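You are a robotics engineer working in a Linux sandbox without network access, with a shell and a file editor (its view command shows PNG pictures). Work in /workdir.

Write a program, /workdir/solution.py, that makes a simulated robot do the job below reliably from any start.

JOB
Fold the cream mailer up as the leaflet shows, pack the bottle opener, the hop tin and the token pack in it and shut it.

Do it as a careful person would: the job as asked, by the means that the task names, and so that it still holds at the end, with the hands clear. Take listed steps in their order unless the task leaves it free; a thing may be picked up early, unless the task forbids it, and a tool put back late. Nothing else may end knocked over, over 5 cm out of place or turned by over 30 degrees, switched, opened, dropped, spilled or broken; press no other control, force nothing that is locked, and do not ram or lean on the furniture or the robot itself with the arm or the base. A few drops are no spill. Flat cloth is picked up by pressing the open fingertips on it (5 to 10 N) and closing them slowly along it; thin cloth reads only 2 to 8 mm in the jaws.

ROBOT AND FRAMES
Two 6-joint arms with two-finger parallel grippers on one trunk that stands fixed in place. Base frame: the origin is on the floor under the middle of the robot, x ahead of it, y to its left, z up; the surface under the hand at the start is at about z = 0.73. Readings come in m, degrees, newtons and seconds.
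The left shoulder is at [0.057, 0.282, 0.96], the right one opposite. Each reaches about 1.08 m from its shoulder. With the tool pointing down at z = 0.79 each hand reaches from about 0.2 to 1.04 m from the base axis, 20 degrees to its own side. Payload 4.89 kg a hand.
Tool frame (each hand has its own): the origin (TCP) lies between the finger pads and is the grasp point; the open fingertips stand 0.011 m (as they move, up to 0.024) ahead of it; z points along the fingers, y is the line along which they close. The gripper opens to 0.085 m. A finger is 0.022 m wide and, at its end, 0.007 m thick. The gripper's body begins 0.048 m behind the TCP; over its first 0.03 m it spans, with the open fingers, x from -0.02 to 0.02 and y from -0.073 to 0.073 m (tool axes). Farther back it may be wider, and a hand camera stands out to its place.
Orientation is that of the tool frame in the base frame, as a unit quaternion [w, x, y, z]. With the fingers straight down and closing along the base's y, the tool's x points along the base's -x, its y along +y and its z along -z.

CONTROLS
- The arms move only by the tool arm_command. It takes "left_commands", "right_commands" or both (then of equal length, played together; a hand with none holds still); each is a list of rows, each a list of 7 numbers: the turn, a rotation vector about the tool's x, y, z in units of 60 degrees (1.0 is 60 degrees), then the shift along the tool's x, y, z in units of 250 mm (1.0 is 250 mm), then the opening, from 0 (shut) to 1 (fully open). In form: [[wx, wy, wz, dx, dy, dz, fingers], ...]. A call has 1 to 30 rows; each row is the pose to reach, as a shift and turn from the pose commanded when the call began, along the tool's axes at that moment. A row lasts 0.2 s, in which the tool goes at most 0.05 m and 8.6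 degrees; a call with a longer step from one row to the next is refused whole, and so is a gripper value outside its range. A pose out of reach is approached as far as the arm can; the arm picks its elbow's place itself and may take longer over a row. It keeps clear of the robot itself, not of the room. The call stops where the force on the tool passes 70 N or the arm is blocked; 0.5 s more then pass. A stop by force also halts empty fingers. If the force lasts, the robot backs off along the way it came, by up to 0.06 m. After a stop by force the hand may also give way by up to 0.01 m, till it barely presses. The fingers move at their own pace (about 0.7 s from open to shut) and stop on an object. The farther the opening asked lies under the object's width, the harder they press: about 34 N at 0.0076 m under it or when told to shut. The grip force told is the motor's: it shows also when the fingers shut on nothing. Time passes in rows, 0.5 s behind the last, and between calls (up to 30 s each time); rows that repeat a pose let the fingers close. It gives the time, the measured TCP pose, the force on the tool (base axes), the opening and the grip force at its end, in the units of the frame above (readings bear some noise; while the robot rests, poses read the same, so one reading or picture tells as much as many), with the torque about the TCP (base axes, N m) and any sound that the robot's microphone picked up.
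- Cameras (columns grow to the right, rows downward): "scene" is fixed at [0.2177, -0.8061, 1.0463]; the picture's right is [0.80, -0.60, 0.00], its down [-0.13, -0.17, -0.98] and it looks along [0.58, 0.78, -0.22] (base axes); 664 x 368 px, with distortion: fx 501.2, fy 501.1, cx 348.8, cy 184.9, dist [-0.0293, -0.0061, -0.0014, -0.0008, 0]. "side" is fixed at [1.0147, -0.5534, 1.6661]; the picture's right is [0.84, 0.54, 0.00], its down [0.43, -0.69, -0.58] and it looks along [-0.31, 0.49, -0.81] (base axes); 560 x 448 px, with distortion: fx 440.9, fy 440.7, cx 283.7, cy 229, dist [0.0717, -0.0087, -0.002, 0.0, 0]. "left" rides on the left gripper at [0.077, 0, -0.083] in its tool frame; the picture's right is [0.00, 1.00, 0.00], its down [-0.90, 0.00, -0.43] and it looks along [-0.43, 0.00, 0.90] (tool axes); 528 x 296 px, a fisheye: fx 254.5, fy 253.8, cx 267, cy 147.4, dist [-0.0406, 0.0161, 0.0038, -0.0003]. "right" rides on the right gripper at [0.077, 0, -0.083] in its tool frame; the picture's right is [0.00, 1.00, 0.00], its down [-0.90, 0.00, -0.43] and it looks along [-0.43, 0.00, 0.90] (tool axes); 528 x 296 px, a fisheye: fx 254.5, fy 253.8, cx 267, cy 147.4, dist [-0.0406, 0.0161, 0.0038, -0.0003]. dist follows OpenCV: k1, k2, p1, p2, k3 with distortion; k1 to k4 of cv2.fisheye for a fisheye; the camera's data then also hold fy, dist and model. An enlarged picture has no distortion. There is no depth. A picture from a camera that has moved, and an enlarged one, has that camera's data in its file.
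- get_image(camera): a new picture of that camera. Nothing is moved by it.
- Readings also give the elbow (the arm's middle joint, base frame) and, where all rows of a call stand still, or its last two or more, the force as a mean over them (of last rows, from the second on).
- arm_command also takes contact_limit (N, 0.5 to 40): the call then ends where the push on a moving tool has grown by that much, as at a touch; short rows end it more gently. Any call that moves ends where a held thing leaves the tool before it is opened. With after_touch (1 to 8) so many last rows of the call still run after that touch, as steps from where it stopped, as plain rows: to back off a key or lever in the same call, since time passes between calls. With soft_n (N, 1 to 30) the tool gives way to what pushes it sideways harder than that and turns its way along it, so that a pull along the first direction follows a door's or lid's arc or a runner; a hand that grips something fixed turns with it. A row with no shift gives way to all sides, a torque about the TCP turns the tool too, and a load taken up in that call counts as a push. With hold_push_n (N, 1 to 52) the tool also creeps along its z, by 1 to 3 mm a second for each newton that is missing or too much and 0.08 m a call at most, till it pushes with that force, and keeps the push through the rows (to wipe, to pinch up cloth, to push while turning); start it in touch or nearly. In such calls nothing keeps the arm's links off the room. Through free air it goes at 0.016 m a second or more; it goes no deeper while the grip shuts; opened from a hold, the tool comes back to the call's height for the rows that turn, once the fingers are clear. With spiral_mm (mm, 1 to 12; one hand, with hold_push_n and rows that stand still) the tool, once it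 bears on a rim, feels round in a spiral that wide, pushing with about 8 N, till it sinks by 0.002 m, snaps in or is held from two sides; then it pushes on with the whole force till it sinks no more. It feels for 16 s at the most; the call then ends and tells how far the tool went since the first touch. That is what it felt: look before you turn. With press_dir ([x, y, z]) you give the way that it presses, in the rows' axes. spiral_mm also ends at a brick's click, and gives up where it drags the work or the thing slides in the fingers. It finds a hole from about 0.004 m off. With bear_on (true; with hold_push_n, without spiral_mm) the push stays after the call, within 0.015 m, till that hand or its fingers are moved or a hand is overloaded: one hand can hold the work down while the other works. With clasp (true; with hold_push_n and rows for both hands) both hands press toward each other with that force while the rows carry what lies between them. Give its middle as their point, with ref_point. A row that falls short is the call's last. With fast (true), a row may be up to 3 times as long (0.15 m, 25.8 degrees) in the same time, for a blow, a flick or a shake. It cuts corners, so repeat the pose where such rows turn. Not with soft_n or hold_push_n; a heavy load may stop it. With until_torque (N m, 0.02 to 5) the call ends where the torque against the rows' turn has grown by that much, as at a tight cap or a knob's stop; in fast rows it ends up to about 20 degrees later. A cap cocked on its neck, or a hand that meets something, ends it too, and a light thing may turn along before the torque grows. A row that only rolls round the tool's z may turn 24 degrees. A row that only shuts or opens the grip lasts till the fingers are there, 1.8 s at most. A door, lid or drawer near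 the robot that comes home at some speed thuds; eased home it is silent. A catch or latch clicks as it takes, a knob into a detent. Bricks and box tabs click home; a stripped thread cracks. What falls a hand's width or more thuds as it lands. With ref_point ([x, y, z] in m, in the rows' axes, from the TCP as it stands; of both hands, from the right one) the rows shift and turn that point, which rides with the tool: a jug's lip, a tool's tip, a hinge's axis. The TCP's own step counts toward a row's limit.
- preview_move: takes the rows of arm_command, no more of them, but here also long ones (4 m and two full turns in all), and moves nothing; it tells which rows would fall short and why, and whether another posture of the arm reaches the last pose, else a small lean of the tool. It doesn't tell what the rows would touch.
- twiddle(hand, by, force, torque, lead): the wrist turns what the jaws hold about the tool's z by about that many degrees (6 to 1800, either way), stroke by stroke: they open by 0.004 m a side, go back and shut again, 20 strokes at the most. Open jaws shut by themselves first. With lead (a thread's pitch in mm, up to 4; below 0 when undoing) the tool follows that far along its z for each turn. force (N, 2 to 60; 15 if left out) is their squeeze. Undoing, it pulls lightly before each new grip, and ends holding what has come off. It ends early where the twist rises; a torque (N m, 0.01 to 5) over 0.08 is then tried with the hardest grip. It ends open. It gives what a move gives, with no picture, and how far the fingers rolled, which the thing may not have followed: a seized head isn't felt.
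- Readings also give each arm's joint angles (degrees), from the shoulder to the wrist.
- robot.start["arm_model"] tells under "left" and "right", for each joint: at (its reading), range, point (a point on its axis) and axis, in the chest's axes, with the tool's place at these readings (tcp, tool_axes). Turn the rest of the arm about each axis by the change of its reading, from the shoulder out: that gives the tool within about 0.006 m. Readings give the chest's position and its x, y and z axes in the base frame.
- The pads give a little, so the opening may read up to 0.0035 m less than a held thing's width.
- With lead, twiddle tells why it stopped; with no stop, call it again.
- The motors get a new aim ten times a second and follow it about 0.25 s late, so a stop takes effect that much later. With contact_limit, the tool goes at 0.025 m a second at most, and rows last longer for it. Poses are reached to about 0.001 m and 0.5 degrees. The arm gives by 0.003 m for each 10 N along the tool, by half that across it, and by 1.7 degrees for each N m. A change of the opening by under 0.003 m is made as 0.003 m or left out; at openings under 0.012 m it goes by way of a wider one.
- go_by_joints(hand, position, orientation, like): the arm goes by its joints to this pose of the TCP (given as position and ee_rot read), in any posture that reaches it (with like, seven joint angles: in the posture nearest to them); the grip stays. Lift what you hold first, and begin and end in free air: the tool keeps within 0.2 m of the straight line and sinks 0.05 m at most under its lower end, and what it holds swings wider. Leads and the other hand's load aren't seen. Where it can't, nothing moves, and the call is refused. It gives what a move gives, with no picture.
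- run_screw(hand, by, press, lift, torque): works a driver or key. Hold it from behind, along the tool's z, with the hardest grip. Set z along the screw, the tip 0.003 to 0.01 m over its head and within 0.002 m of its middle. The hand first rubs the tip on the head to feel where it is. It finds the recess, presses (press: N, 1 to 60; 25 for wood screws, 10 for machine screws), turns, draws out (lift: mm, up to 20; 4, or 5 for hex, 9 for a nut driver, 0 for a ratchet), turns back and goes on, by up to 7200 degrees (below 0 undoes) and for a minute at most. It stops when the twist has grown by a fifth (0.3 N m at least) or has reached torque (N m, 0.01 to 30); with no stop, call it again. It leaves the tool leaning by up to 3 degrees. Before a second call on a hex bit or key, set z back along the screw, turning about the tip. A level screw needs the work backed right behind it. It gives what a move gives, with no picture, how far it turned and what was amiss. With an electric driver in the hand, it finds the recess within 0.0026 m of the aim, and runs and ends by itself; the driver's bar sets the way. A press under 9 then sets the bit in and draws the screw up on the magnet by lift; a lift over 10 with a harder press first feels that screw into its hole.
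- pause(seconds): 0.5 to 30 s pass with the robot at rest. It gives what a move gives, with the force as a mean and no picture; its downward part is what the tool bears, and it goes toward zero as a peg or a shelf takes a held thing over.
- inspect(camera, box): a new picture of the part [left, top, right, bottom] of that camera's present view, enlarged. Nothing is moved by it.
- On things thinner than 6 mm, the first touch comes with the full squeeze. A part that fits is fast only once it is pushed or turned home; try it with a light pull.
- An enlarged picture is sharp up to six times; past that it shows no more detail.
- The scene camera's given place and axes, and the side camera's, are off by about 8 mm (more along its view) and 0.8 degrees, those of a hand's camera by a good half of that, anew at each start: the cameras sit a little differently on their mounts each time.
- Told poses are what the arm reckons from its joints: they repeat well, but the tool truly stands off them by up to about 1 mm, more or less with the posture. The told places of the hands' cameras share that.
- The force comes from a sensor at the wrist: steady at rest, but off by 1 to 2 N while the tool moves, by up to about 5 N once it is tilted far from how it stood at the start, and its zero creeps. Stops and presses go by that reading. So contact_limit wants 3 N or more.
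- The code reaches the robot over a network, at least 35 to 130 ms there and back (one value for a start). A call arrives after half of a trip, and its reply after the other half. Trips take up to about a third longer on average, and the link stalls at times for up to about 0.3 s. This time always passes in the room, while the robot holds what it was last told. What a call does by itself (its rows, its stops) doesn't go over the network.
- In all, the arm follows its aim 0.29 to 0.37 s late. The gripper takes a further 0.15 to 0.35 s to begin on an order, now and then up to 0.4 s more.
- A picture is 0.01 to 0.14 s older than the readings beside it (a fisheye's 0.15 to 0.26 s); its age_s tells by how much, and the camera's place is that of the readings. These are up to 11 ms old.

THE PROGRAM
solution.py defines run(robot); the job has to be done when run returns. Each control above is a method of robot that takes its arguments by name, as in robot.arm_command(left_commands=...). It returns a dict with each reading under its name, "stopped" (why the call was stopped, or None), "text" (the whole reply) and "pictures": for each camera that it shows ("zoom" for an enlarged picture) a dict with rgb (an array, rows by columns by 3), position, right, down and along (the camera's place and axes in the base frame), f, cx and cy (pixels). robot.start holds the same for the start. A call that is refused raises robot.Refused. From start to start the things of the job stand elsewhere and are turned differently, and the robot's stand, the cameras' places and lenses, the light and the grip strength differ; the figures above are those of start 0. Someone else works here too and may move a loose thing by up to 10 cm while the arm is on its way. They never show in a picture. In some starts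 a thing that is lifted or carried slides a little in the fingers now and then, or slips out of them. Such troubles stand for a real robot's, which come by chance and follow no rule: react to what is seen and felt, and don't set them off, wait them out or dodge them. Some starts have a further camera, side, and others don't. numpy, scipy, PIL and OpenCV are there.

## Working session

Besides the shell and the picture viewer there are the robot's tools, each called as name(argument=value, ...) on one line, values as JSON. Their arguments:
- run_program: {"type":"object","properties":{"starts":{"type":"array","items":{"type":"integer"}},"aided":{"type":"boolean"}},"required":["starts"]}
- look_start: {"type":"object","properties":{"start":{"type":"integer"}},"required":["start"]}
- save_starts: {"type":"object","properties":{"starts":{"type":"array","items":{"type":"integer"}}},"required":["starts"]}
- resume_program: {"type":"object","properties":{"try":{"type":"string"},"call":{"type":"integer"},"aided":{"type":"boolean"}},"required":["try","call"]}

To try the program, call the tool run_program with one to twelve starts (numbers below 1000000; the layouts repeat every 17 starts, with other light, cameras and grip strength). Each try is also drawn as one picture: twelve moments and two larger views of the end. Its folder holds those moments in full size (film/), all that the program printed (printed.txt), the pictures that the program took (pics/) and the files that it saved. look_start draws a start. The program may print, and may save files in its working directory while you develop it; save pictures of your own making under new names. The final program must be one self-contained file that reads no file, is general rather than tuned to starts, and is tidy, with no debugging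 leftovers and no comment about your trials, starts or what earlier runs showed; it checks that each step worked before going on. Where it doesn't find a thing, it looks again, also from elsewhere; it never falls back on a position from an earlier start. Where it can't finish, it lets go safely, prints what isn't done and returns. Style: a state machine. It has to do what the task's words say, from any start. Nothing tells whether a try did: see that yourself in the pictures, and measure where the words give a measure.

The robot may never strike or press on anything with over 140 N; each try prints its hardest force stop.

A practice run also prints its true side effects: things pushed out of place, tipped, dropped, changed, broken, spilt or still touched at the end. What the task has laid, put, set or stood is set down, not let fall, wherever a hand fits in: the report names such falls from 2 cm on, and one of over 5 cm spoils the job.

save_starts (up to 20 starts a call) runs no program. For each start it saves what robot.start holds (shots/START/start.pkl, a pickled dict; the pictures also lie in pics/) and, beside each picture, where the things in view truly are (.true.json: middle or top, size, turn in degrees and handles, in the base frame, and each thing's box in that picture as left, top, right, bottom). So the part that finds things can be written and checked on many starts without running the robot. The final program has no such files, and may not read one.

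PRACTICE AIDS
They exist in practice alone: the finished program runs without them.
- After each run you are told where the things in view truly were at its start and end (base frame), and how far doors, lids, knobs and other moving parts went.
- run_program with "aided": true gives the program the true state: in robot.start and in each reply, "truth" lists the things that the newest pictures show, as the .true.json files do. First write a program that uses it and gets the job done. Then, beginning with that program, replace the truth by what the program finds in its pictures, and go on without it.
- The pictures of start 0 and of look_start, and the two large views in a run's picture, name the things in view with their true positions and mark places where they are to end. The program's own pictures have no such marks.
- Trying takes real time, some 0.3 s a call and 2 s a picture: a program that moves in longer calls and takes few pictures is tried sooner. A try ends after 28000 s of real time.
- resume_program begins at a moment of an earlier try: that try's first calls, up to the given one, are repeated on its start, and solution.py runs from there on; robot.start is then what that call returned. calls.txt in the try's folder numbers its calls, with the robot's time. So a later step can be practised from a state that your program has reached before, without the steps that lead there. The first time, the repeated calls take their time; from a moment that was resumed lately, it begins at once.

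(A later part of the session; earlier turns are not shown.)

```bash
cd /workdir && for d in runs/029_*; do echo "#### $d"; grep -E "^(TRACK|OVERRIDE|TABLE|item|===)" $d/log.txt | cut -c1-220 | head -70; done | head -330
```

```text
#### runs/029_start170
=== 0 survey ()
TABLE 500.0 -630.0 570.0 mounts [ 2.9 -0.5 -1.2 -0.  -0.4 -0. ] [ 1.3 -0.6  9.4 -0.1 -0.6 -0. ] support 0.77
TRACK 0.77 (0.1s)  err -0.3 0.7 -0.4 
=== 12 clear_away ('hop tin',)
TRACK 0.77 (0.1s)  err -0.2 0.8 -0.4 
=== 26 clear_away ('bottle opener',)
TRACK 0.77 (0.1s)  err -0.2 0.8 -0.5 
=== 40 clear_away ('hop tin',)
TRACK 0.77 (0.1s)  err -0.1 0.8 -0.5 
=== 50 align_blank ()
TRACK 0.78 (0.1s)  err -0.9 1.6 -0.5 
TRACK 0.77 (0.1s)  err -0.5 0.9 -0.2 
=== 61 align_blank ()
TRACK 0.72 (0.1s)  err -1.4 1.0 0.2 
TRACK FAILED
=== 72 align_blank ()
TRACK 0.77 (0.1s)  err -0.9 1.5 0.1 
TRACK 0.78 (0.1s)  err -0.4 1.2 -0.4 
=== 83 align_blank ()
TRACK 0.78 (0.1s)  err -0.4 1.8 -0.5 
TRACK 0.78 (0.1s)  err 0.4 0.7 -0.0 
=== 94 align_blank ()
TRACK 0.78 (0.1s)  err -0.1 1.4 -0.1 
TRACK 0.78 (0.1s)  err -0.2 1.6 -0.0 
=== 105 raise_front_wall ()
TRACK 0.65 (0.4s)  err 0.7 1.7 0.4 F=84-0
=== 115 raise_back_wall ()
TRACK 0.54 (0.4s)  err 1.0 1.6 0.4 B=92+1 lid=0-3 eBL=-24+24 eBR=-24+25
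=== 136 fold_ears (-1,)
TRACK 0.54 (0.6s)  err 0.7 1.8 -0.1 B=80+3 lid=1+12 eFR=85+0 eBR=81+1
=== 151 fold_ears (1,)
TRACK 0.62 (0.6s)  err 0.2 1.1 -0.3 lid=1-3 eFL=81+0 eBL=82+0
=== 166 roll_side_wall (1,)
TRACK 0.58 (1.0s)  err 0.6 0.9 0.4 B=88+3 lid=0-23 eFL=90-9 eBL=90-8 oL=90-1 tL=92+5 iL=87-22
=== 195 roll_side_wall (-1,)
TRACK 0.58 (1.0s)  err 0.3 1.0 0.2 lid=0-3 eFR=90-5 eBR=90-8 oR=90+0 tR=77+10 iR=102-14
=== 217 roll_side_wall (-1,)
TRACK 0.58 (1.0s)  err 1.0 0.5 0.2 lid=0-3 oR=90+1 tR=81+12 iR=98-28
=== 239 roll_side_wall (-1,)
TRACK 0.59 (1.0s)  err 0.9 1.2 0.2 lid=0-3 eFR=90+8 oR=90+1 tR=82+6 iR=97-8
=== 261 roll_side_wall (-1,)
#### runs/029_start172
=== 0 survey ()
TABLE 550.0 -530.0 670.0 mounts [-3.2 -1.  13.3 -0.   0.1 -0.2] [-2.4 -1.8 -1.8  0.2 -0.3 -0. ] support 0.73
TRACK 0.74 (0.1s)  err -0.5 0.6 0.5 
=== 12 clear_away ('bottle opener',)
TRACK 0.74 (0.1s)  err -0.4 0.6 0.5 
=== 22 clear_away ('token pack',)
TRACK 0.74 (0.1s)  err -0.5 0.4 0.5 
=== 27 clear_away ('token pack',)
TRACK 0.74 (0.1s)  err -0.3 0.6 0.6 
=== 32 clear_away ('token pack',)
TRACK 0.74 (0.1s)  err -0.5 0.4 0.5 
=== 37 clear_away ('token pack',)
TRACK 0.75 (0.1s)  err -0.4 0.4 0.5 
=== 42 clear_away ('token pack',)
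TRACK 0.74 (0.1s)  err -0.5 0.3 0.5 
=== 47 clear_away ('token pack',)
#### runs/029_start174
=== 0 survey ()
TABLE 550.0 -480.0 725.0 mounts [ 3.5 -0.3  2.8  0.4 -0.5 -0.2] [-1.6 -2.2 -1.5 -0.1 -0.   0.3] support 0.75
TRACK 0.73 (0.1s)  err -2.6 0.4 0.5 
=== 12 clear_away ('token pack',)
TRACK 0.73 (0.1s)  err -2.6 0.3 0.4 
=== 26 align_blank ()
TRACK 0.73 (0.1s)  err -2.4 0.5 0.4 
=== 31 align_blank ()
TRACK 0.73 (0.1s)  err -2.7 0.5 0.4 
=== 36 align_blank ()
TRACK 0.73 (0.1s)  err -2.5 0.5 0.5 
=== 41 align_blank ()
TRACK 0.73 (0.1s)  err -2.4 0.5 0.5 
=== 46 align_blank ()
TRACK 0.73 (0.1s)  err -2.5 0.4 0.4 
=== 51 align_blank ()
TRACK 0.73 (0.1s)  err -2.7 0.6 0.4 
=== 56 align_blank ()
TRACK 0.73 (0.1s)  err -2.5 0.3 0.4 
=== 61 align_blank ()
#### runs/029_start179
=== 0 survey ()
TABLE 350.0 -585.0 620.0 mounts [-0.1 -1.9 -3.9 -0.3  0.2  0.4] [ 0.3  1.8  8.2  0.6 -0.2 -0.5] support 0.75
TRACK 0.74 (0.1s)  err 0.2 -1.7 0.0 
=== 12 clear_away ('token pack',)
TRACK 0.74 (0.1s)  err 0.3 -1.7 0.0 
=== 26 align_blank ()
TRACK 0.74 (0.1s)  err 1.6 -0.5 0.4 
TRACK FAILED
=== 37 clear_away ('bottle opener',)
TRACK 0.76 (0.1s)  err 1.2 -0.9 0.4 
=== 51 align_blank ()
TRACK 0.76 (0.1s)  err 1.7 0.5 0.3 
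TRACK 0.76 (0.1s)  err 1.6 -1.3 -0.2 
=== 62 raise_front_wall ()
TRACK 0.46 (0.4s)  err -6.3 -2.1 0.6 F=69+8
=== 70 clear_away ('token pack',)
TRACK 0.70 (0.1s)  err 0.9 -1.3 0.5 
=== 84 raise_back_wall ()
TRACK 0.53 (0.4s)  err 1.3 -1.1 0.1 B=93+1 lid=1-4 eBL=-27+27 eBR=-27+27
=== 105 fold_ears (-1,)
TRACK 0.58 (0.7s)  err 1.4 -1.2 0.0 lid=1-4 eFR=-1+7 eBR=-27+27
=== 110 fold_ears (-1,)
TRACK 0.58 (0.7s)  err 1.3 -0.8 0.1 lid=1-4 eFR=-1+4 eBR=-27+27
=== 115 fold_ears (-1,)
TRACK 0.59 (0.6s)  err 1.3 -1.1 0.1 lid=1-4 eFR=-1+4 eBR=-27+27
=== 120 fold_ears (-1,)
#### runs/029_start180
=== 0 survey ()
TABLE 345.0 -630.0 570.0 mounts [-1.8 -1.5 -7.6 -0.2 -0.1  0.2] [ 3.9 -5.1  0.5  0.  -0.1  0.4] support 0.74
TRACK 0.74 (0.1s)  err -1.1 -1.1 0.2 
=== 12 clear_away ('token pack',)
TRACK 0.74 (0.1s)  err -0.9 -1.0 0.2 
=== 26 clear_away ('hop tin',)
TRACK 0.75 (0.1s)  err -1.0 -1.1 0.2 
=== 40 align_blank ()
TRACK 0.74 (0.1s)  err -0.5 -0.9 0.1 
TRACK 0.76 (1.3s)  err -2.1 -0.9 -0.3 
=== 51 align_blank ()
TRACK 0.71 (0.1s)  err -1.3 -1.0 -0.4 
TRACK 0.76 (0.1s)  err -2.2 -0.5 -0.4 
=== 62 align_blank ()
TRACK 0.72 (0.1s)  err -1.2 -0.2 -0.6 
TRACK 0.75 (0.1s)  err -1.4 -0.9 -0.0 
=== 73 align_blank ()
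TRACK 0.74 (0.1s)  err -0.5 -0.4 -0.1 
TRACK 0.76 (0.1s)  err -1.5 -1.2 0.4 
=== 84 clear_away ('hop tin',)
TRACK 0.76 (0.1s)  err -1.4 -1.2 0.4 
=== 98 clear_away ('hop tin',)
TRACK 0.76 (0.1s)  err -1.3 -1.1 0.4 
=== 112 clear_away ('hop tin',)
TRACK 0.76 (0.1s)  err -1.3 -1.0 0.4 
=== 126 clear_away ('hop tin',)
TRACK 0.76 (0.1s)  err -1.3 -1.0 0.4 
=== 140 align_blank ()
TRACK 0.75 (0.1s)  err -1.0 -0.7 0.3 
TRACK 0.75 (0.1s)  err -1.8 -1.2 -0.3 
=== 151 raise_front_wall ()
TRACK 0.66 (0.4s)  err -1.0 -1.1 0.3 F=84-0
=== 161 raise_back_wall ()
TRACK 0.56 (0.4s)  err -1.3 -0.4 -0.3 B=93+0 eBL=-27+27 eBR=-27+27
=== 182 fold_ears (-1,)
TRACK 0.58 (0.6s)  err -1.3 -0.3 -0.2 eFR=-0+0 eBR=-27+112
=== 187 fold_ears (-1,)
TRACK 0.57 (0.6s)  err -1.2 -0.3 -0.3 eFR=-0+0 eBR=-27+113
=== 192 fold_ears (-1,)
TRACK 0.58 (0.6s)  err -1.1 -0.3 -0.2 eFR=-0+0 eBR=-27+27
=== 197 fold_ears (-1,)
#### runs/029_start183
=== 0 survey ()
TABLE 450.0 -680.0 525.0 mounts [4.7 4.1 2.5 0.1 0.2 0.3] [ 0.7  0.1 -3.8 -0.3 -0.3  0.2] support 0.76
TRACK 0.76 (0.1s)  err -0.9 1.4 -0.4 
=== 12 align_blank ()
TRACK 0.75 (0.1s)  err -1.1 1.7 -0.6 
TRACK 0.77 (0.1s)  err -0.9 1.6 -0.2 
=== 23 raise_front_wall ()
TRACK 0.65 (0.4s)  err -0.5 1.6 0.3 F=83+1
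=== 33 raise_back_wall ()
TRACK 0.54 (0.4s)  err -0.1 1.7 0.4 B=92-1 eBL=-24+24 eBR=-24+24
=== 54 fold_ears (-1,)
TRACK 0.53 (0.6s)  err -0.8 2.4 0.0 lid=1+6 eFR=85-1 eBR=82-2
=== 69 fold_ears (1,)
TRACK 0.62 (0.6s)  err -0.4 2.0 0.0 lid=1-3 eFL=79+0 eBL=80+0
=== 84 roll_side_wall (1,)
TRACK 0.53 (0.9s)  err -0.8 0.7 0.3 lid=0-20 eFL=90-6 eBL=90-9 oL=90-1 tL=81+16 iL=99-32
=== 112 roll_side_wall (-1,)
TRACK 0.57 (0.9s)  err -0.9 1.5 0.1 lid=0-3 tL=81+12 iL=99-12 eFR=90-5 eBR=90-7 oR=90-0 tR=70+12 iR=106-25
=== 135 roll_side_wall (-1,)
TRACK 0.58 (1.0s)  err -0.9 0.7 0.0 lid=0-3 tL=81+9 iL=99-3 oR=90+0 tR=79+11 iR=100-16
=== 157 roll_side_wall (-1,)
TRACK 0.56 (1.0s)  err -0.6 1.6 0.0 lid=0-3 oR=90-0 tR=80+4 iR=99+4
=== 179 clear_away ('token pack',)
TRACK 0.58 (0.2s)  err -0.6 1.3 0.0 lid=0-3 tL=81-7 iL=99+11 tR=80+10 iR=99-19
=== 194 roll_side_wall (-1,)
#### runs/029_start185
=== 0 survey ()
TABLE 450.0 -630.0 570.0 mounts [-1.8  0.6 -7.1  0.1 -0.  -0. ] [ 2.3  0.3  5.8  1.  -0.1  0.3] support 0.78
TRACK 0.79 (0.1s)  err -0.9 -0.2 -0.6 
=== 12 clear_away ('token pack',)
TRACK 0.79 (0.1s)  err -0.7 0.1 -0.5 
=== 26 align_blank ()
TRACK 0.77 (0.1s)  err -0.1 0.1 -0.6 
TRACK 0.79 (0.1s)  err -0.2 -0.1 0.0 
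=== 37 align_blank ()
TRACK 0.78 (0.1s)  err 0.1 0.1 -0.1 
TRACK 0.79 (0.1s)  err -0.8 0.3 0.1 
=== 48 align_blank ()
TRACK 0.78 (0.1s)  err -0.2 0.7 -0.1 
TRACK 0.79 (0.1s)  err -1.1 0.7 0.3 
=== 59 raise_front_wall ()
TRACK 0.66 (0.4s)  err -0.2 0.1 -0.1 F=84-0
=== 69 raise_back_wall ()
TRACK 0.57 (0.4s)  err -0.5 0.2 0.1 B=90+0 eBL=-20+20 eBR=-20+20
=== 90 fold_ears (-1,)
TRACK 0.56 (0.6s)  err 0.1 0.6 -0.1 B=79+3 lid=1+12 eFR=82-0 eBR=81+0
=== 105 fold_ears (1,)
TRACK 0.63 (0.6s)  err -1.0 0.1 -0.3 lid=1-3 eFL=82+0 eBL=82+0
=== 120 roll_side_wall (1,)
TRACK 0.61 (0.9s)  err 0.0 -0.3 -0.0 B=86+4 lid=0-8 eFL=90-7 eBL=90-7 oL=90-1 tL=77+9 iL=102-7
=== 144 roll_side_wall (1,)
TRACK 0.63 (0.9s)  err 0.2 0.0 -0.4 lid=1-4 oL=90-1 tL=81+13 iL=98-28
=== 172 roll_side_wall (-1,)
TRACK 0.58 (1.0s)  err -0.4 0.8 -0.0 lid=1-4 tL=81+10 eFR=90-7 eBR=90-13 oR=90-1 tR=79+20 iR=101-41
=== 195 roll_side_wall (-1,)
TRACK 0.61 (0.9s)  err 0.1 0.2 0.1 B=89+3 lid=0-4 tL=81+10 iL=98-4 eFR=90-14 oR=90-1 tR=82+13 iR=97-5
=== 217 roll_side_wall (-1,)
TRACK 0.62 (1.0s)  err -0.4 1.0 -0.1 lid=0-4 tL=81+14 iL=98-20 eFR=90-3 eBR=90-3 oR=90-1 tR=84+10 iR=95-1
=== 239 roll_side_wall (-1,)
#### runs/029_start186
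=== 0 survey ()
TABLE 500.0 -535.0 670.0 mounts [-1.2  0.9  7.4 -0.2 -0.2 -0.2] [-1.4  2.2 -4.   0.5 -0.   0.2] support 0.75
TRACK 0.75 (0.1s)  err -0.1 -1.3 -0.1 
=== 12 align_blank ()
TRACK 0.73 (0.1s)  err -0.0 -0.0 -0.4 
TRACK 0.76 (0.1s)  err -0.4 -0.8 0.2 
=== 23 raise_front_wall ()
TRACK 0.69 (0.4s)  err -0.1 -0.5 -0.3 F=83-0
=== 33 clear_away ('bottle opener',)
TRACK 0.68 (0.1s)  err -0.0 -0.7 -0.2 
=== 47 raise_back_wall ()
TRACK 0.57 (0.4s)  err 0.7 -0.7 0.1 B=91+1 eBL=-21+21 eBR=-21+21
=== 68 fold_ears (-1,)
TRACK 0.55 (0.7s)  err -0.1 -0.1 0.2 lid=1+6 eFR=83-0 eBR=80+1
=== 83 clear_away ('token pack',)
TRACK 0.62 (0.1s)  err -0.1 -0.1 0.2 lid=1-3
=== 98 fold_ears (1,)
TRACK 0.62 (0.7s)  err 0.2 -0.3 0.1 lid=1-3 eFL=82-0 eBL=82-0
=== 113 roll_side_wall (1,)
TRACK 0.56 (1.0s)  err 0.8 -0.9 -0.1 lid=0-28 eFL=90-8 eBL=90-7 oL=90-1 tL=83+15 iL=96-23
=== 141 roll_side_wall (-1,)
TRACK 0.59 (1.0s)  err 1.3 0.3 0.3 B=89+3 lid=0-4 tL=83+13 iL=96-24 eFR=90-3 eBR=90-4 oR=90-1 tR=82+19 iR=97-34
=== 167 pack ('bottle opener',)
TRACK 0.60 (0.2s)  err 1.6 0.0 0.3 B=89+3 lid=0-4 tL=83+13 iL=96-24 eFR=90-3 tR=82+12 iR=97-4
=== 182 push_home ('bottle opener',)
TRACK 0.59 (0.2s)  err 1.6 -0.1 0.2 B=89+3 lid=0-4 eFL=90-4 tL=83+8 iL=96-6 eFR=90-3 tR=82+10 iR=97-3
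=== 189 pack ('token pack',)
TRACK 0.59 (0.2s)  err 1.5 0.2 0.3 B=89+3 lid=0-4 eFL=90-6 tL=83+10 iL=96-8 eFR=90-3 tR=82+15 iR=97-18
=== 204 push_home ('token pack',)
TRACK 0.59 (0.2s)  err 1.5 0.5 0.2 B=89+3 lid=0-4 tL=83+12 iL=96-15 eFR=90-3 tR=82+9 iR=97-3
=== 211 pack ('hop tin',)
TRACK 0.61 (0.2s)  err 1.6 0.6 0.3 B=89+3 lid=0-4 tL=83+8 iL=96-7 eFR=90-3 tR=82+15 iR=97-19
=== 226 crease_flap ()
TRACK 0.57 (0.2s)  err 1.7 0.4 0.2 B=90+3 lid=2-4 eFL=90-5 tL=83+7 iL=96-6 eFR=90-3 tR=82+8 iR=97-4
=== 239 crease_wing (1,)
TRACK 0.57 (0.4s)  err 1.3 0.4 -0.0 B=89+3 lid=-1-4 tL=83+8 iL=96-7 wL=91+1 eFR=90-3 tR=82+9
=== 251 crease_wing (-1,)
TRACK 0.53 (0.4s)  err 0.8 0.2 -0.0 flap=36+9 eFL=90-3 tL=84+7 iL=96-7 tR=83+12 iR=97-15 wR=92-0
=== 263 shut_lid ()
TRACK 0.68 (0.5s)  err 0.8 -0.2 0.4 lid=91-3 eFL=90-7 tL=84+17 wL=91-4 eFR=90-5 tR=83+13
=== 285 None ()
```

```bash
cd /workdir && for d in runs/029_*; do echo "#### $d"; grep -E "^ +item" $d/log.txt | cut -c1-200 | head -22; done | head -150
```

```text
#### runs/029_start170
   item bottle opener err [-1.7 -1.   1. ] 0.33 [0.46, 0.63]  
   item token pack err [-1.4  1.8  0.1] 0.79 [0.73]  
   item hop tin err [-0.2 -0.7  0. ] 0.72 [0.68]  
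   item bottle opener err [259.1 -37.6 114.6] 0.38 [0.36, 0.46]  
   item hop tin err [-2.6  3.4  0. ] 0.80 [0.47]  
   item hop tin err [-0.1  1.3  0. ] 0.83 [0.6]  
   item bottle opener err [-1.5  0.2 -0.4] 0.28 [0.65, 0.73]  
   item bottle opener err [-1.5  0.4  0.3] 0.28 [0.65, 0.73]  
   item bottle opener err [244.9 -66.7 117.1] 0.37 [0.38, 0.47]  
   item hop tin err [-2.2 -0.7  0. ] 0.80 [0.5]  
   item bottle opener err [242.3 -72.  114.7] 0.38 [0.37, 0.46]  
   item bottle opener err [-4.6 -5.8  0.3] 0.33 [0.57, 0.41]  
   item bottle opener err [-2.1 -7.2 -3.4] 0.36 [0.59, 0.44]  
   item bottle opener err [-245.2  321.2   95.4] 0.28 [0.52, 0.54]  
   item bottle opener err [-240.1  322.    94.7] 0.27 [0.52, 0.56]  
   item bottle opener err [-266.3  321.1  -84.7] 0.27 [0.55, 0.55]  
   item bottle opener err [-234.4  320.2   95.7] 0.26 [0.5, 0.53]  
   item bottle opener err [-239.8  321.6   95.4] 0.28 [0.51, 0.55]  
   item bottle opener err [-236.1  321.2   95.6] 0.28 [0.5, 0.53]  
   item bottle opener err [-240.9  322.    94.6] 0.29 [0.52, 0.56]  
#### runs/029_start172
   item bottle opener err [-1.3 -1.3 -0.2] 0.30 [0.49, 0.66]  
   item token pack err [-1.1  0.4  0.2] 0.79 [0.67]  
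   item hop tin err [-1.  -0.5  0. ] 0.72 [0.68]  
   item bottle opener err [-1.9  1.2  0.3] 0.21 [0.36, 0.67]  
#### runs/029_start174
   item bottle opener err [-3.8 -4.   1.6] 0.31 [0.47, 0.66]  
   item token pack err [-4.   1.5  0.1] 0.75 [0.71]  
   item hop tin err [-1.9 -0.1 -0. ] 0.71 [0.68]  
   item token pack err [-1.9  2.3 -0.1] 0.84 [0.68]  
   item token pack err [-0.8  2.1 -0.1] 0.81 [0.68]  
   item token pack err [-4.2  5.5 -0.5] 0.68 [0.66]  
   item token pack err [-4.1  5.  -0.8] 0.67 [0.67]  
   item token pack err [-3.5  5.1 -1.3] 0.68 [0.67]  
   item token pack err [-4.2  5.1 -0.7] 0.68 [0.66]  
#### runs/029_start179
   item bottle opener err [-0.2 -3.4 -1.1] 0.27 [0.73, 0.45]  
   item token pack err [ 0.  -0.3 -1.4] 0.57 [0.66]  
   item hop tin err [ 0.6 -1.5 -0. ] 0.73 [0.68]  
   item bottle opener err [ 393.3 -282.  -163.8] 0.29 [0.53, 0.45]  
   item token pack err [0.2 1.4 0.3] 0.61 [0.65]  
   item token pack err [0.1 0.8 0.2] 0.73 [0.65]  
   item bottle opener err [ 394.3 -281.8 -163.3] 0.28 [0.53, 0.45]  
   item bottle opener err [ 1.6 -0.8 -0.2] 0.31 [0.57, 0.72]  
   item bottle opener err [ 1.5 -0.3 -0.6] 0.32 [0.56, 0.71]  
   item bottle opener err [-3.7 -8.9  5.2] 0.30 [0.61, 0.47]  
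   item token pack err [0.1 1.  0.3] 0.72 [0.65]  
   item token pack err [0.5 0.9 0.1] 0.77 [0.67]  
   item bottle opener err [-4.4 -5.5 -1.6] 0.29 [0.63, 0.45]  
   item bottle opener err [-3.6 -5.6 -1.7] 0.29 [0.66, 0.45]  
   item bottle opener err [-3.7 -5.5 -1.3] 0.29 [0.63, 0.46]  
   item bottle opener err [-2.7 -8.4  4.6] 0.29 [0.64, 0.44]  
#### runs/029_start180
   item bottle opener err [-2.7 -1.7  0.4] 0.25 [0.69, 0.4]  
   item token pack err [-2.9  0.8 -1.2] 0.78 [0.69]  
   item hop tin err [-0.2 -0.7 -0. ] 0.69 [0.63]  
   item token pack err [-2.1  0.1 -0.1] 0.77 [0.63]  
   item token pack err [-2.2  0.2 -0.5] 0.76 [0.61]  
   item hop tin err [ 0.3 -1.  -0. ] 0.78 [0.57]  
   item hop tin err [-0.3 -3.6 -0. ] 0.79 [0.48]  
   item bottle opener err [-5.1 -5.  -0.6] 0.32 [0.67, 0.38]  
   item bottle opener err [-5.2 -5.3 -0.9] 0.32 [0.68, 0.37]  
   item bottle opener err [-6.1 -5.9 -0.6] 0.30 [0.66, 0.37]  
   item hop tin err [-3.5  0.8 -0. ] 0.80 [0.47]  
   item hop tin err [-0.1 -0.7 -0. ] 0.79 [0.57]  
   item bottle opener err [-5.7 -5.9 -0.8] 0.31 [0.67, 0.53]  
   item hop tin err [-1.4 -1.6 -0. ] 0.81 [0.56]  
   item hop tin err [-2.5  2.7  0. ] 0.79 [0.5]  
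   item bottle opener err [-5.8 -5.6 -0.9] 0.32 [0.67, 0.36]  
   item hop tin err [-4.1 -0.4  0. ] 0.81 [0.49]  
   item hop tin err [-2.9 -3.   0. ] 0.77 [0.47]  
   item bottle opener err [-5.7 -5.2 -0.8] 0.30 [0.67, 0.38]  
   item hop tin err [-3.6 -1.8  0. ] 0.81 [0.49]  
   item hop tin err [-0.2 -0.5  0. ] 0.78 [0.55]  
   item bottle opener err [-5.6 -5.2 -1. ] 0.31 [0.68, 0.38]  
#### runs/029_start183
   item bottle opener err [-2.3  1.1 -0.5] 0.19 [0.63, 0.39]  
   item token pack err [-2.4  2.8 -0.7] 0.74 [0.73]  
   item hop tin err [-1.2  1.6 -0. ] 0.76 [0.7]  
   item bottle opener err [115.2 200.4  11. ] 0.23 [0.41, 0.45]  
   item bottle opener err [  133.6 -1032.1   -49.7] 0.24 [0.39, 0.45]  
   item bottle opener err [  124.2 -1015.6   -38.2] 0.24 [0.42, 0.5]  
   item bottle opener err [  124.6 -1016.4   -37.6] 0.23 [0.44, 0.51]  
   item bottle opener err [  137.4 -1013.9   -39.9] 0.23 [0.42, 0.47]  
   item bottle opener err [  164.8 -1016.8   -37.9] 0.23 [0.45, 0.53]  
   item bottle opener err [  137.5 -1013.9   -39.9] 0.25 [0.41, 0.49]  
   item bottle opener err [  165.6 -1017.3   -37.8] 0.23 [0.43, 0.53]  
   item bottle opener err [  159.  -1015.4   -37.6] 0.25 [0.41, 0.52]  
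   item bottle opener err [  157.  -1016.2   -38. ] 0.24 [0.45, 0.54]  
   item token pack err [ 0.7  1.  -0.4] 0.74 [0.69]  
   item token pack err [ 1.4  1.1 -0.3] 0.77 [0.7]  
   item bottle opener err [  157.1 -1015.6   -38.2] 0.24 [0.39, 0.52]  
#### runs/029_start185
   item bottle opener err [-1.  -1.   0.3] 0.26 [0.44, 0.73]  
   item token pack err [-2.3  0.7 -0.4] 0.78 [0.74]  
   item hop tin err [ 0.2 -0.1 -0. ] 0.77 [0.71]  
   item bottle opener err [-142.7  326.3 -156.1] 0.26 [0.58, 0.56]  
   item token pack err [-1.2  0.5 -0.9] 0.81 [0.7]  
   item token pack err [-1.8 -0.2 -0. ] 0.80 [0.71]  
   item bottle opener err [-176.6  327.1   31.5] 0.27 [0.5, 0.41]  
   item bottle opener err [-207.7  329.  -155.9] 0.29 [0.56, 0.59]  
   item bottle opener err [-207.5  329.  -155.8] 0.28 [0.61, 0.55]  
   item bottle opener err [-197.7  328.7 -155.6] 0.28 [0.55, 0.58]  
   item bottle opener err [-215.6  325.7 -155.5] 0.30 [0.6, 0.52]  
   item bottle opener err [-223.2  324.6   28.6] 0.29 [0.54, 0.56]  
   item bottle opener err [-187.8  325.1 -153.3] 0.30 [0.54, 0.59]  
   item bottle opener err [-189.5  325.2 -154.4] 0.29 [0.59, 0.55]  
   item bottle opener err [-188.3  325.4 -153.8] 0.30 [0.57, 0.57]  
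   item bottle opener err [-185.3  326.1 -155.5] 0.29 [0.54, 0.61]  
   item bottle opener err [-182.4  324.  -153.2] 0.30 [0.53, 0.57]  
   item bottle opener err [-187.3  324.9 -153.9] 0.29 [0.56, 0.59]  
   item bottle opener err [-179.9  326.  -154.1] 0.28 [0.56, 0.59]  
#### runs/029_start186
   item bottle opener err [-2.6 -4.3  1.1] 0.29 [0.45, 0.64]  
   item token pack err [-1.  -0.7  0.7] 0.76 [0.66]  
   item hop tin err [-2.1 -1.8  0. ] 0.69 [0.66]  
   item bottle opener err [-4.1 -5.6  0. ] 0.31 [0.66, 0.41]  
   item bottle opener err [-5.1 -6.1 -0.9] 0.29 [0.62, 0.4]  
   item bottle opener err [ 0.6 -0.8  0. ] 0.29 [0.33, 0.56]  
   item bottle opener err [ 0.  -0.4 -0.1] 0.29 [0.57, 0.37]  
   item bottle opener err [-5.4 -8.  -1.2] 0.29 [0.64, 0.43]  
   item bottle opener err [-5.6 -7.9 -1. ] 0.29 [0.64, 0.42]  
   item bottle opener err [-5.2 -7.5 -1.3] 0.30 [0.65, 0.42]  
   item token pack err [-1.  -0.4  0.4] 0.82 [0.7]  
   item token pack err [-0.7 -0.8  0.4] 0.83 [0.7]  
   item bottle opener err [-5.6 -7.7 -1.4] 0.31 [0.65, 0.42]  
   item bottle opener err [-6.  -7.5 -0.7] 0.27 [0.64, 0.4]  
   item bottle opener err [-5.5 -7.9 -1.6] 0.29 [0.64, 0.43]  
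   item bottle opener err [-5.4 -7.8 -1.9] 0.28 [0.65, 0.4]  
   item bottle opener err [ 0.1 -0.3  0. ] 0.30 [0.56, 0.34]  
   item bottle opener err [-2.  -1.   1.3] 0.39 [0.44, 0.52] [-0.1  0.5 12. ] yaw -89 tilt 0
   item bottle opener err [-0.1 -0.8 -0.9] 0.32 [0.45, 0.51] [36.9  0.5 12. ] yaw -90 tilt 0
   item token pack err [-0.6 -1.1 -0.2] 0.83 [0.69]  
   item bottle opener err [ 0.9 -3.8  0.1] 0.31 [0.45, 0.5] [37.   0.2 12. ] yaw -90 tilt 0
   item token pack err [-1.7 -1.   0.6] 0.74 [0.68] [-21.1 -17.6  12. ] yaw 89 tilt 0
```

```bash
cd /workdir && sed -n '/=== 12 /,/=== 94/p' runs/029_start170/log.txt | cut -c1-230; cat runs/029_start170/printed.txt | head -40 | cut -c1-250
```

```text
=== 12 clear_away ('hop tin',)
13 t20 spot:1258 |  | 806,-91,1,133 t0 | L0,0,0 R0,0,0 o0.0/0.0 
   item hop tin err [-2.6  3.4  0. ] 0.80 [0.47]  
15 t22 pick_up:1274 |  | 806,-91,1,133 t0 | L0,0,0 R0,0,0 o81.9/0.0 
16 t23 pick_up:1275 |  | 806,-91,1,133 t0 | L0,0,0 R0,0,0 o81.9/0.0 
17 t26 pick_up:1278 |  | 806,-91,1,133 t0 | L0,0,0 R0,0,0 o53.6/0.0 
18 t27 clear_away:1075 |  | 806,-91,1,133 t0 | L0,0,0 R0,0,0 o53.6/0.0 
19 t28 set_down:1289 |  | 806,-91,1,133 t0 | L0,0,0 R0,0,0 o53.6/0.0 stopped in row 1 (left hand): the force on the tool changed by as much as was asked; the commanded pose now lies on the row's line
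20 t30 set_down:1292 |  | 806,-91,1,133 t0 | L0,0,0 R0,0,0 o74.5/0.0 
21 t31 set_down:1293 |  | 806,-91,1,133 t0 | L0,0,0 R0,0,0 o74.5/0.0 
22 t33 spot:1258 |  | 806,-91,1,133 t0 | L0,0,0 R0,0,0 o0.0/0.0 
   item hop tin err [-0.1  1.3  0. ] 0.83 [0.6]  
24 t36 look:981 |  | 806,-91,1,133 t0 | L0,1,0 R0,0,0 o0.0/0.0 
TRACK 0.77 (0.1s)  err -0.2 0.8 -0.4 
=== 26 clear_away ('bottle opener',)
27 t41 spot:1258 |  | 806,-91,1,133 t0 | L0,0,0 R0,0,0 o0.0/0.0 
   item bottle opener err [-1.5  0.2 -0.4] 0.28 [0.65, 0.73]  
29 t43 pick_up:1274 |  | 806,-91,1,133 t0 | L0,0,0 R0,0,0 o52.2/0.0 
30 t45 pick_up:1275 |  | 806,-91,1,133 t0 | L0,0,0 R0,0,0 o52.2/0.0 
31 t47 pick_up:1278 |  | 806,-91,1,133 t0 | L0,0,0 R0,0,0 o24.1/0.0 
32 t49 clear_away:1075 |  | 806,-91,1,133 t0 | L0,0,0 R0,0,0 o24.1/0.0 
33 t50 set_down:1289 |  | 806,-91,1,133 t0 | L0,0,2 R0,0,0 o24.1/0.0 
34 t52 set_down:1292 |  | 806,-91,1,133 t0 | L0,0,0 R0,0,0 o43.7/0.0 
35 t53 set_down:1293 |  | 806,-91,1,133 t0 | L0,0,0 R0,0,0 o43.7/0.0 
36 t54 spot:1258 |  | 806,-91,1,133 t0 | L0,0,0 R0,0,0 o0.0/0.0 
   item bottle opener err [-1.5  0.4  0.3] 0.28 [0.65, 0.73]  
38 t58 look:981 |  | 806,-91,1,133 t0 | L0,0,0 R0,0,0 o0.0/0.0 
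TRACK 0.77 (0.1s)  err -0.2 0.8 -0.5 
   item bottle opener err [244.9 -66.7 117.1] 0.37 [0.38, 0.47]  
=== 40 clear_away ('hop tin',)
41 t62 spot:1258 |  | 806,-91,1,133 t0 | L0,0,0 R0,0,0 o0.0/0.0 
   item hop tin err [-2.2 -0.7  0. ] 0.80 [0.5]  
43 t64 pick_up:1274 |  | 806,-91,1,133 t0 | L0,0,0 R0,0,0 o82.3/0.0 
44 t66 pick_up:1275 |  | 806,-91,1,133 t0 | L0,0,0 R0,0,0 o82.3/0.0 
45 t68 pick_up:1278 |  | 806,-91,1,133 t0 | L0,0,0 R0,0,0 o46.5/0.0 
##  clear_away ['hop tin']: the jaws missed it
46 t69 retreat:1021 |  | 806,-91,1,133 t0 | L-1,0,4 R0,0,0 o46.9/0.0 
47 t70 retreat:1033 |  | 806,-91,1,133 t0 | L0,0,0 R0,0,0 o46.5/0.0 
48 t73 look:981 |  | 806,-91,1,133 t0 | L0,1,0 R0,0,0 o0.0/0.0 
TRACK 0.77 (0.1s)  err -0.1 0.8 -0.5 
   item bottle opener err [242.3 -72.  114.7] 0.38 [0.37, 0.46]  
=== 50 align_blank ()
51 t77 align_blank:1090 |  | 806,-91,1,133 t0 | L0,0,0 R0,0,0 o0.0/0.0 
TRACK 0.78 (0.1s)  err -0.9 1.6 -0.5 
54 t79 align_blank:1095 |  | 806,-91,1,133 t0 | L0,0,0 R0,0,0 o0.0/0.0 
55 t80 align_blank:1096 |  | 806,-91,1,133 t0 | L0,0,0 R0,0,1 o0.0/0.0 
56 t81 align_blank:1099 |  | 806,-91,1,133 t0 | L0,0,0 R0,-1,2 o0.0/0.0 
57 t84 align_blank:1100 |  | 699,-64,2,88 t0 | L0,2,4 R1,-1,3 o0.0/0.0 
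58 t86 align_blank:1102 |  | 699,-64,2,88 t0 | L0,0,0 R0,0,0 o0.0/0.0 
59 t89 look:981 |  | 699,-64,2,88 t0 | L0,0,0 R0,0,0 o0.0/0.0 
TRACK 0.77 (0.1s)  err -0.5 0.9 -0.2 
=== 61 align_blank ()
62 t94 align_blank:1090 |  | 699,-64,2,88 t0 | L0,0,0 R0,0,0 o0.0/0.0 
TRACK 0.72 (0.1s)  err -1.4 1.0 0.2 
65 t96 align_blank:1095 |  | 699,-64,2,88 t0 | L0,0,0 R0,0,0 o0.0/0.0 
66 t97 align_blank:1096 |  | 699,-64,2,88 t0 | L0,0,0 R0,0,2 o0.0/0.0 
67 t98 align_blank:1099 |  | 699,-64,2,88 t0 | L-1,2,3 R1,-2,4 o0.0/0.0 
68 t101 align_blank:1100 |  | 647,-47,2,21 t0 | L0,0,0 R0,0,0 o0.0/0.0 stopped in row 15 (left hand): the force on the tool passed its limit at 70 N (the readings are from after the stop); the commande
##  align_blank []: stopped in row 15 (left hand): the force on the tool passed its limit at 70 N (the readings are from after the stop); the commanded pose is now the measured one
69 t102 retreat:1033 |  | 648,-47,2,21 t0 | L0,0,0 R0,0,0 o0.0/0.0 
70 t105 look:981 |  | 648,-47,2,21 t0 | L0,0,0 R0,0,0 o0.0/0.0 
TRACK FAILED
=== 72 align_blank ()
73 t110 align_blank:1090 |  | 648,-47,2,21 t0 | L0,0,0 R0,0,0 o0.0/0.0 
TRACK 0.77 (0.1s)  err -0.9 1.5 0.1 
76 t111 align_blank:1095 |  | 648,-47,2,21 t0 | L0,0,0 R0,0,0 o0.0/0.0 
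77 t113 align_blank:1096 |  | 648,-47,2,21 t0 | L0,0,2 R0,0,1 o0.0/0.0 
78 t114 align_blank:1099 |  | 648,-47,2,21 t0 | L-4,1,6 R1,0,4 o0.0/0.0 
79 t116 align_blank:1100 |  | 602,-10,2,-2 t0 | L2,1,5 R3,-1,5 o0.0/0.0 
80 t118 align_blank:1102 |  | 602,-10,2,-2 t0 | L0,0,0 R0,0,0 o0.0/0.0 
81 t120 look:981 |  | 602,-10,2,-2 t0 | L0,0,0 R0,0,0 o0.0/0.0 
TRACK 0.78 (0.1s)  err -0.4 1.2 -0.4 
   item bottle opener err [-4.6 -5.8  0.3] 0.33 [0.57, 0.41]  
=== 83 align_blank ()
84 t124 align_blank:1090 |  | 602,-10,2,-2 t0 | L0,0,0 R0,0,0 o0.0/0.0 
TRACK 0.78 (0.1s)  err -0.4 1.8 -0.5 
87 t126 align_blank:1095 |  | 602,-10,2,-2 t0 | L0,0,0 R0,0,0 o0.0/0.0 
88 t127 align_blank:1096 |  | 602,-10,2,-2 t0 | L0,0,3 R0,0,2 o0.0/0.0 
89 t128 align_blank:1099 |  | 602,-10,2,-2 t0 | L-3,2,5 R1,-1,2 o0.0/0.0 
90 t129 align_blank:1100 |  | 600,-8,2,-2 t0 | L3,0,5 R1,-1,2 o0.0/0.0 
91 t130 align_blank:1102 |  | 600,-8,2,-2 t0 | L0,0,0 R0,0,0 o0.0/0.0 
92 t133 look:981 |  | 600,-8,2,-2 t0 | L-1,0,-1 R0,0,0 o0.0/0.0 
TRACK 0.78 (0.1s)  err 0.4 0.7 -0.0 
=== 94 align_blank ()
clear_away ['hop tin']: the jaws missed it
align_blank []: stopped in row 15 (left hand): the force on the tool passed its limit at 70 N (the readings are from after the stop); the commanded pose is now the measured one
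roll_side_wall [-1]: the tabs did not click home
roll_side_wall [-1]: the tabs did not click home
roll_side_wall [-1]: the tabs did not click home
Not done: folding the mailer, packing the bottle opener, packing the token pack, packing the hop tin, shutting the lid
```

```bash
cd /workdir && grep -n -B4 -A2 "passed its limit" runs/029_start179/log.txt runs/029_start180/log.txt runs/029_start185/log.txt runs/029_start183/log.txt | cut -c1-210; sed -n 60,72p runs/029_start170/calls.txt | cut -c1-300; cat dev/layouts.py; sed -n 1,60p dev/sim.py
```

```text
runs/029_start179/log.txt-29-TRACK 0.74 (0.1s)  err 1.6 -0.5 0.4 
runs/029_start179/log.txt-30-30 t40 align_blank:1095 |  | 646,-54,1,93 t0 | L0,0,0 R0,1,0 o0.0/0.0 
runs/029_start179/log.txt-31-31 t41 align_blank:1096 |  | 646,-54,1,93 t0 | L0,0,0 R0,0,0 o0.0/0.0 stopped in row 1 (left hand): the force on the tool changed by as much as was asked; the commanded pose now lie
runs/029_start179/log.txt-32-32 t42 align_blank:1099 |  | 646,-55,1,93 t0 | L-1,1,1 R1,0,1 o0.0/0.0 
runs/029_start179/log.txt:33:33 t47 align_blank:1100 |  | 493,-17,2,14 t0 | L0,0,-1 R0,0,0 o0.0/0.0 stopped in row 20 (left hand): the force on the tool passed its limit at 70 N (the readings are from after the
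runs/029_start179/log.txt:34:##  align_blank []: stopped in row 20 (left hand): the force on the tool passed its limit at 70 N (the readings are from after the stop); the commanded pose is now the measured one
runs/029_start179/log.txt-35-34 t48 retreat:1033 |  | 494,-18,2,14 t0 | L0,0,0 R0,0,0 o0.0/0.0 
runs/029_start179/log.txt-36-35 t51 look:981 |  | 494,-18,2,14 t0 | L0,0,0 R-1,0,-1 o0.0/0.0 
--
runs/029_start179/log.txt-62-=== 62 raise_front_wall ()
runs/029_start179/log.txt-63-63 t90 raise_front_wall:1113 |  | 448,-5,1,-1 t0 | L0,0,2 R0,0,0 o0.0/0.0 
runs/029_start179/log.txt-64-64 t92 raise_front_wall:1114 |  | 448,-5,1,-1 t0 | L-2,1,12 R0,0,0 o0.0/0.0 
runs/029_start179/log.txt-65-65 t94 raise_front_wall:1115 | F=27 | 449,-6,1,-1 t0 | L-2,1,22 R-4,-1,-5 o0.0/0.0 
runs/029_start179/log.txt:66:66 t98 raise_front_wall:1116 | F=134 | 455,-7,1,0 t0 | L-2,3,6 R0,0,1 o0.0/0.0 stopped in row 14 (left hand): the force on the tool passed its limit at 70 N (the readings are from a
runs/029_start179/log.txt:67:##  raise_front_wall []: stopped in row 14 (left hand): the force on the tool passed its limit at 70 N (the readings are from after the stop); the commanded pose is now the measured
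runs/029_start179/log.txt-68-67 t99 retreat:1033 | F=69 | 479,-11,2,3 t0 | L0,0,0 R0,0,-1 o0.0/0.0 
runs/029_start179/log.txt-69-68 t101 look:981 |  | 479,-11,2,3 t0 | L0,0,0 R0,0,0 o0.0/0.0 
--
runs/029_start180/log.txt-41-TRACK 0.74 (0.1s)  err -0.5 -0.9 0.1 
runs/029_start180/log.txt-42-44 t59 align_blank:1095 |  | 541,13,1,-53 t0 | L0,0,0 R0,0,0 o0.0/0.0 
runs/029_start180/log.txt-43-45 t60 align_blank:1096 |  | 541,13,1,-53 t0 | L0,0,0 R0,0,0 o0.0/0.0 stopped in row 1 (right hand): the force on the tool changed by as much as was asked; the commanded pose now li
runs/029_start180/log.txt-44-46 t61 align_blank:1099 |  | 541,13,1,-53 t0 | L0,2,3 R-1,-1,3 o0.0/0.0 
runs/029_start180/log.txt:45:47 t63 align_blank:1100 |  | 503,-52,1,-44 t0 | L0,0,0 R0,-1,2 o0.0/0.0 stopped in row 7 (right hand): the force on the tool passed its limit at 70 N (the readings are from after th
runs/029_start180/log.txt:46:##  align_blank []: stopped in row 7 (right hand): the force on the tool passed its limit at 70 N (the readings are from after the stop); the commanded pose is now the measured one
runs/029_start180/log.txt-47-48 t64 retreat:1033 |  | 504,-52,2,-44 t0 | L0,0,0 R0,0,0 o0.0/0.0 
runs/029_start180/log.txt-48-49 t67 look:981 |  | 504,-52,2,-44 t0 | L0,0,0 R0,0,0 o0.0/0.0 
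--
runs/029_start180/log.txt-52-TRACK 0.71 (0.1s)  err -1.3 -1.0 -0.4 
runs/029_start180/log.txt-53-55 t73 align_blank:1095 |  | 504,-52,2,-44 t0 | L0,0,0 R0,0,0 o0.0/0.0 
runs/029_start180/log.txt-54-56 t74 align_blank:1096 |  | 504,-52,2,-44 t0 | L0,0,0 R0,0,0 o0.0/0.0 
runs/029_start180/log.txt-55-57 t75 align_blank:1099 |  | 504,-52,2,-44 t0 | L0,1,2 R0,-1,3 o0.0/0.0 
runs/029_start180/log.txt:56:58 t77 align_blank:1100 |  | 494,-67,2,-30 t0 | L0,0,0 R1,0,6 o0.0/0.0 stopped in row 6 (right hand): the force on the tool passed its limit at 70 N (the readings are from after the
runs/029_start180/log.txt:57:##  align_blank []: stopped in row 6 (right hand): the force on the tool passed its limit at 70 N (the readings are from after the stop); the commanded pose is now the measured one
runs/029_start180/log.txt-58-59 t78 retreat:1033 |  | 494,-67,1,-30 t0 | L0,0,0 R0,0,0 o0.0/0.0 
runs/029_start180/log.txt-59-60 t80 look:981 |  | 494,-67,1,-30 t0 | L0,0,0 R0,0,0 o0.0/0.0 
--
runs/029_start180/log.txt-64-TRACK 0.72 (0.1s)  err -1.2 -0.2 -0.6 
runs/029_start180/log.txt-65-66 t85 align_blank:1095 |  | 494,-67,1,-30 t0 | L0,-1,0 R0,0,0 o0.0/0.0 
runs/029_start180/log.txt-66-67 t87 align_blank:1096 |  | 494,-67,1,-30 t0 | L0,0,0 R0,0,0 o0.0/0.0 stopped in row 1 (left hand): the force on the tool changed by as much as was asked; the commanded pose now li
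runs/029_start180/log.txt-67-68 t88 align_blank:1099 |  | 494,-67,1,-30 t0 | L0,1,2 R-1,-1,3 o0.0/0.0 
runs/029_start180/log.txt:68:69 t88 align_blank:1100 |  | 493,-66,1,-30 t0 | L0,0,0 R0,0,0 o0.0/0.0 stopped in row 3 (right hand): the force on the tool passed its limit at 70 N (the readings are from after the
runs/029_start180/log.txt:69:##  align_blank []: stopped in row 3 (right hand): the force on the tool passed its limit at 70 N (the readings are from after the stop); the commanded pose is now the measured one
runs/029_start180/log.txt-70-70 t90 retreat:1033 |  | 493,-66,1,-30 t0 | L0,0,0 R0,0,0 o0.0/0.0 
runs/029_start180/log.txt-71-71 t92 look:981 |  | 493,-66,1,-30 t0 | L0,0,0 R0,0,0 o0.0/0.0 
60 88.8 s get_image
61 89.0 s get_image
62 93.6 s arm_command
63 93.8 s get_image
64 94.0 s get_image
65 95.5 s arm_command
66 96.8 s arm_command
67 97.8 s arm_command
68 101.3 s arm_command
69 102.5 s arm_command
70 104.7 s arm_command
71 104.9 s get_image
72 105.0 s get_image
import json,glob,numpy as np
XE=[490,490,540,400,545,460,440,485,410,345,350,510,390,440,490,430,500]
def layout(s):
    T={}
    for f in glob.glob(f'/workdir/shots/{s}/pics/*.true.json'):
        for t in json.load(open(f))['things']: T[t['name']]=t
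    return T
"""offline geometry (mm). Box frame: X toward lid, Y left, Z up from table."""
import numpy as np, cv2, pickle
from scipy.spatial.transform import Rotation as Rot
from scipy.spatial import cKDTree
np.set_printoptions(precision=1,suppress=True,linewidth=200)
DOWN=np.diag([-1.,1,-1]); EX,EY,EZ=np.eye(3)
def unit(a): a=np.array(a,float); return a/np.linalg.norm(a)
def rv(axis,deg): return Rot.from_rotvec(unit(axis)*np.radians(deg)).as_matrix()
def rz(d): return rv(EZ,d)
def ori(az,tilt,roll=0):
    """tool points toward azimuth az, tilted from straight down; roll 0: camera on top/front side(+x tool = up-back?)"""
    return rz(az)@rv(EY,-tilt)@DOWN@rv(EZ,roll)
# ---------- mailer
def mir(P): return [(x,-y) for x,y in P]
EAR=[(123,100),(121,132),(107.5,157),(69,157),(65,153),(65,100)]
PAN={}
def add(n,par,piv,ax,poly): PAN[n]=dict(par=par,piv=np.array([*piv,1.5]),ax=np.array(ax,float),poly=np.array(poly,float))
add('base',None,(0,0),EX,[(-61.6,-103.2),(61.6,-103.2),(61.6,103.2),(-61.6,103.2)])
add('F','base',(-61.6,0),EY,[(-124.5,-100),(-61.6,-100),(-61.6,100),(-124.5,100)])
add('B','base',(61.6,0),-EY,[(124.5,-100),(61.6,-100),(61.6,100),(124.5,100)])
add('lid','B',(124.5,0),-EY,[(124.5,-93),(244,-93),(244,93),(124.5,93)])
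add('flap','lid',(244,0),-EY,[(244,-88),(278,-88),(294,-82),(300.5,-66),(300.5,66),(294,82),(278,88),(244,88)])
for s,k in((1,'L'),(-1,'R')):
    m=(lambda P:P) if s>0 else mir
    add('eF'+k,'F',(0,100*s),EX*s,m([(-x,y) for x,y in EAR])); add('eB'+k,'B',(0,100*s),EX*s,m(EAR))
    add('o'+k,'base',(0,103.2*s),EX*s,m([(-63.5,103.2),(63.5,103.2),(63.5,166.3),(-63.5,166.3)]))
    add('t'+k,'o'+k,(0,166.3*s),EX*s,m([(-60,166.3),(60,166.3),(60,173.2),(-60,173.2)]))
    add('i'+k,'t'+k,(0,173.2*s),EX*s,m([(-59.5,173.2),(59.5,173.2),(56,234),(44,237),(-44,237),(-56,234)]))
    add('w'+k,'lid',(0,92*s),EX*s,m([(127,92),(140,119),(163,138),(177.5,146),(218,146),(237,92)]))
def frames(A):
    F={}
    for n,p in PAN.items():
        if p['par'] is None: F[n]=(np.eye(3),np.zeros(3)); continue
        R0,t0=F[p['par']]; R=rv(p['ax'],A.get(n,0)+1e-9)
        F[n]=(R0@R,t0+R0@(p['piv']-R@p['piv']))
    return F
def at(A,n,x,y,z=1.5): R,t=frames(A)[n]; return R@np.array([x,y,z],float)+t
def polydist(P,poly):
    a=poly; b=np.roll(poly,-1,0); d=b-a
    t=np.clip(((P[:,None]-a)*d).sum(-1)/(d*d).sum(-1),0,1)
    D=np.linalg.norm(P[:,None]-a-t[...,None]*d,axis=-1).min(1)
    cr=d[:,0]*(P[:,None,1]-a[:,1])-d[:,1]*(P[:,None,0]-a[:,0])
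    ins=(cr>=0).all(1)|(cr<=0).all(1)
    return np.where(ins,-D,D)
def pandist(P,A):
    out={}
    for n,(R,t) in frames(A).items():
        L=(P-t)@R; dz=np.abs(L[:,2]-1.5)-1.5; k=dz<40
        if not k.any(): out[n]=(99,0); continue
        dp=polydist(L[k,:2],PAN[n]['poly']); z=dz[k]
        d=np.where((dp<0)&(z<0),np.maximum(dp,z),np.hypot(np.maximum(dp,0),np.maximum(z,0)))
        i=d.argmin(); out[n]=(d[i],np.nonzero(k)[0][i])
    return out
# ---------- gripper
def prism(poly,x0,x1,ds):
    poly=np.array(poly,float); pts=[]
    edge=np.vstack([np.linspace(a,b,max(2,int(np.linalg.norm(b-a)/ds)+1)) for a,b in zip(poly,np.roll(poly,-1,0))])
    for x in np.linspace(x0,x1,max(2,int((x1-x0)/ds)+1)): pts.append(np.c_[np.full(len(edge),x),edge])
    lo,hi=poly.min(0),poly.max(0); G=np.stack(np.meshgrid(np.arange(lo[0],hi[0],ds),np.arange(lo[1],hi[1],ds)),-1).reshape(-1,2)
    G=G[polydist(G,poly)<0]
```

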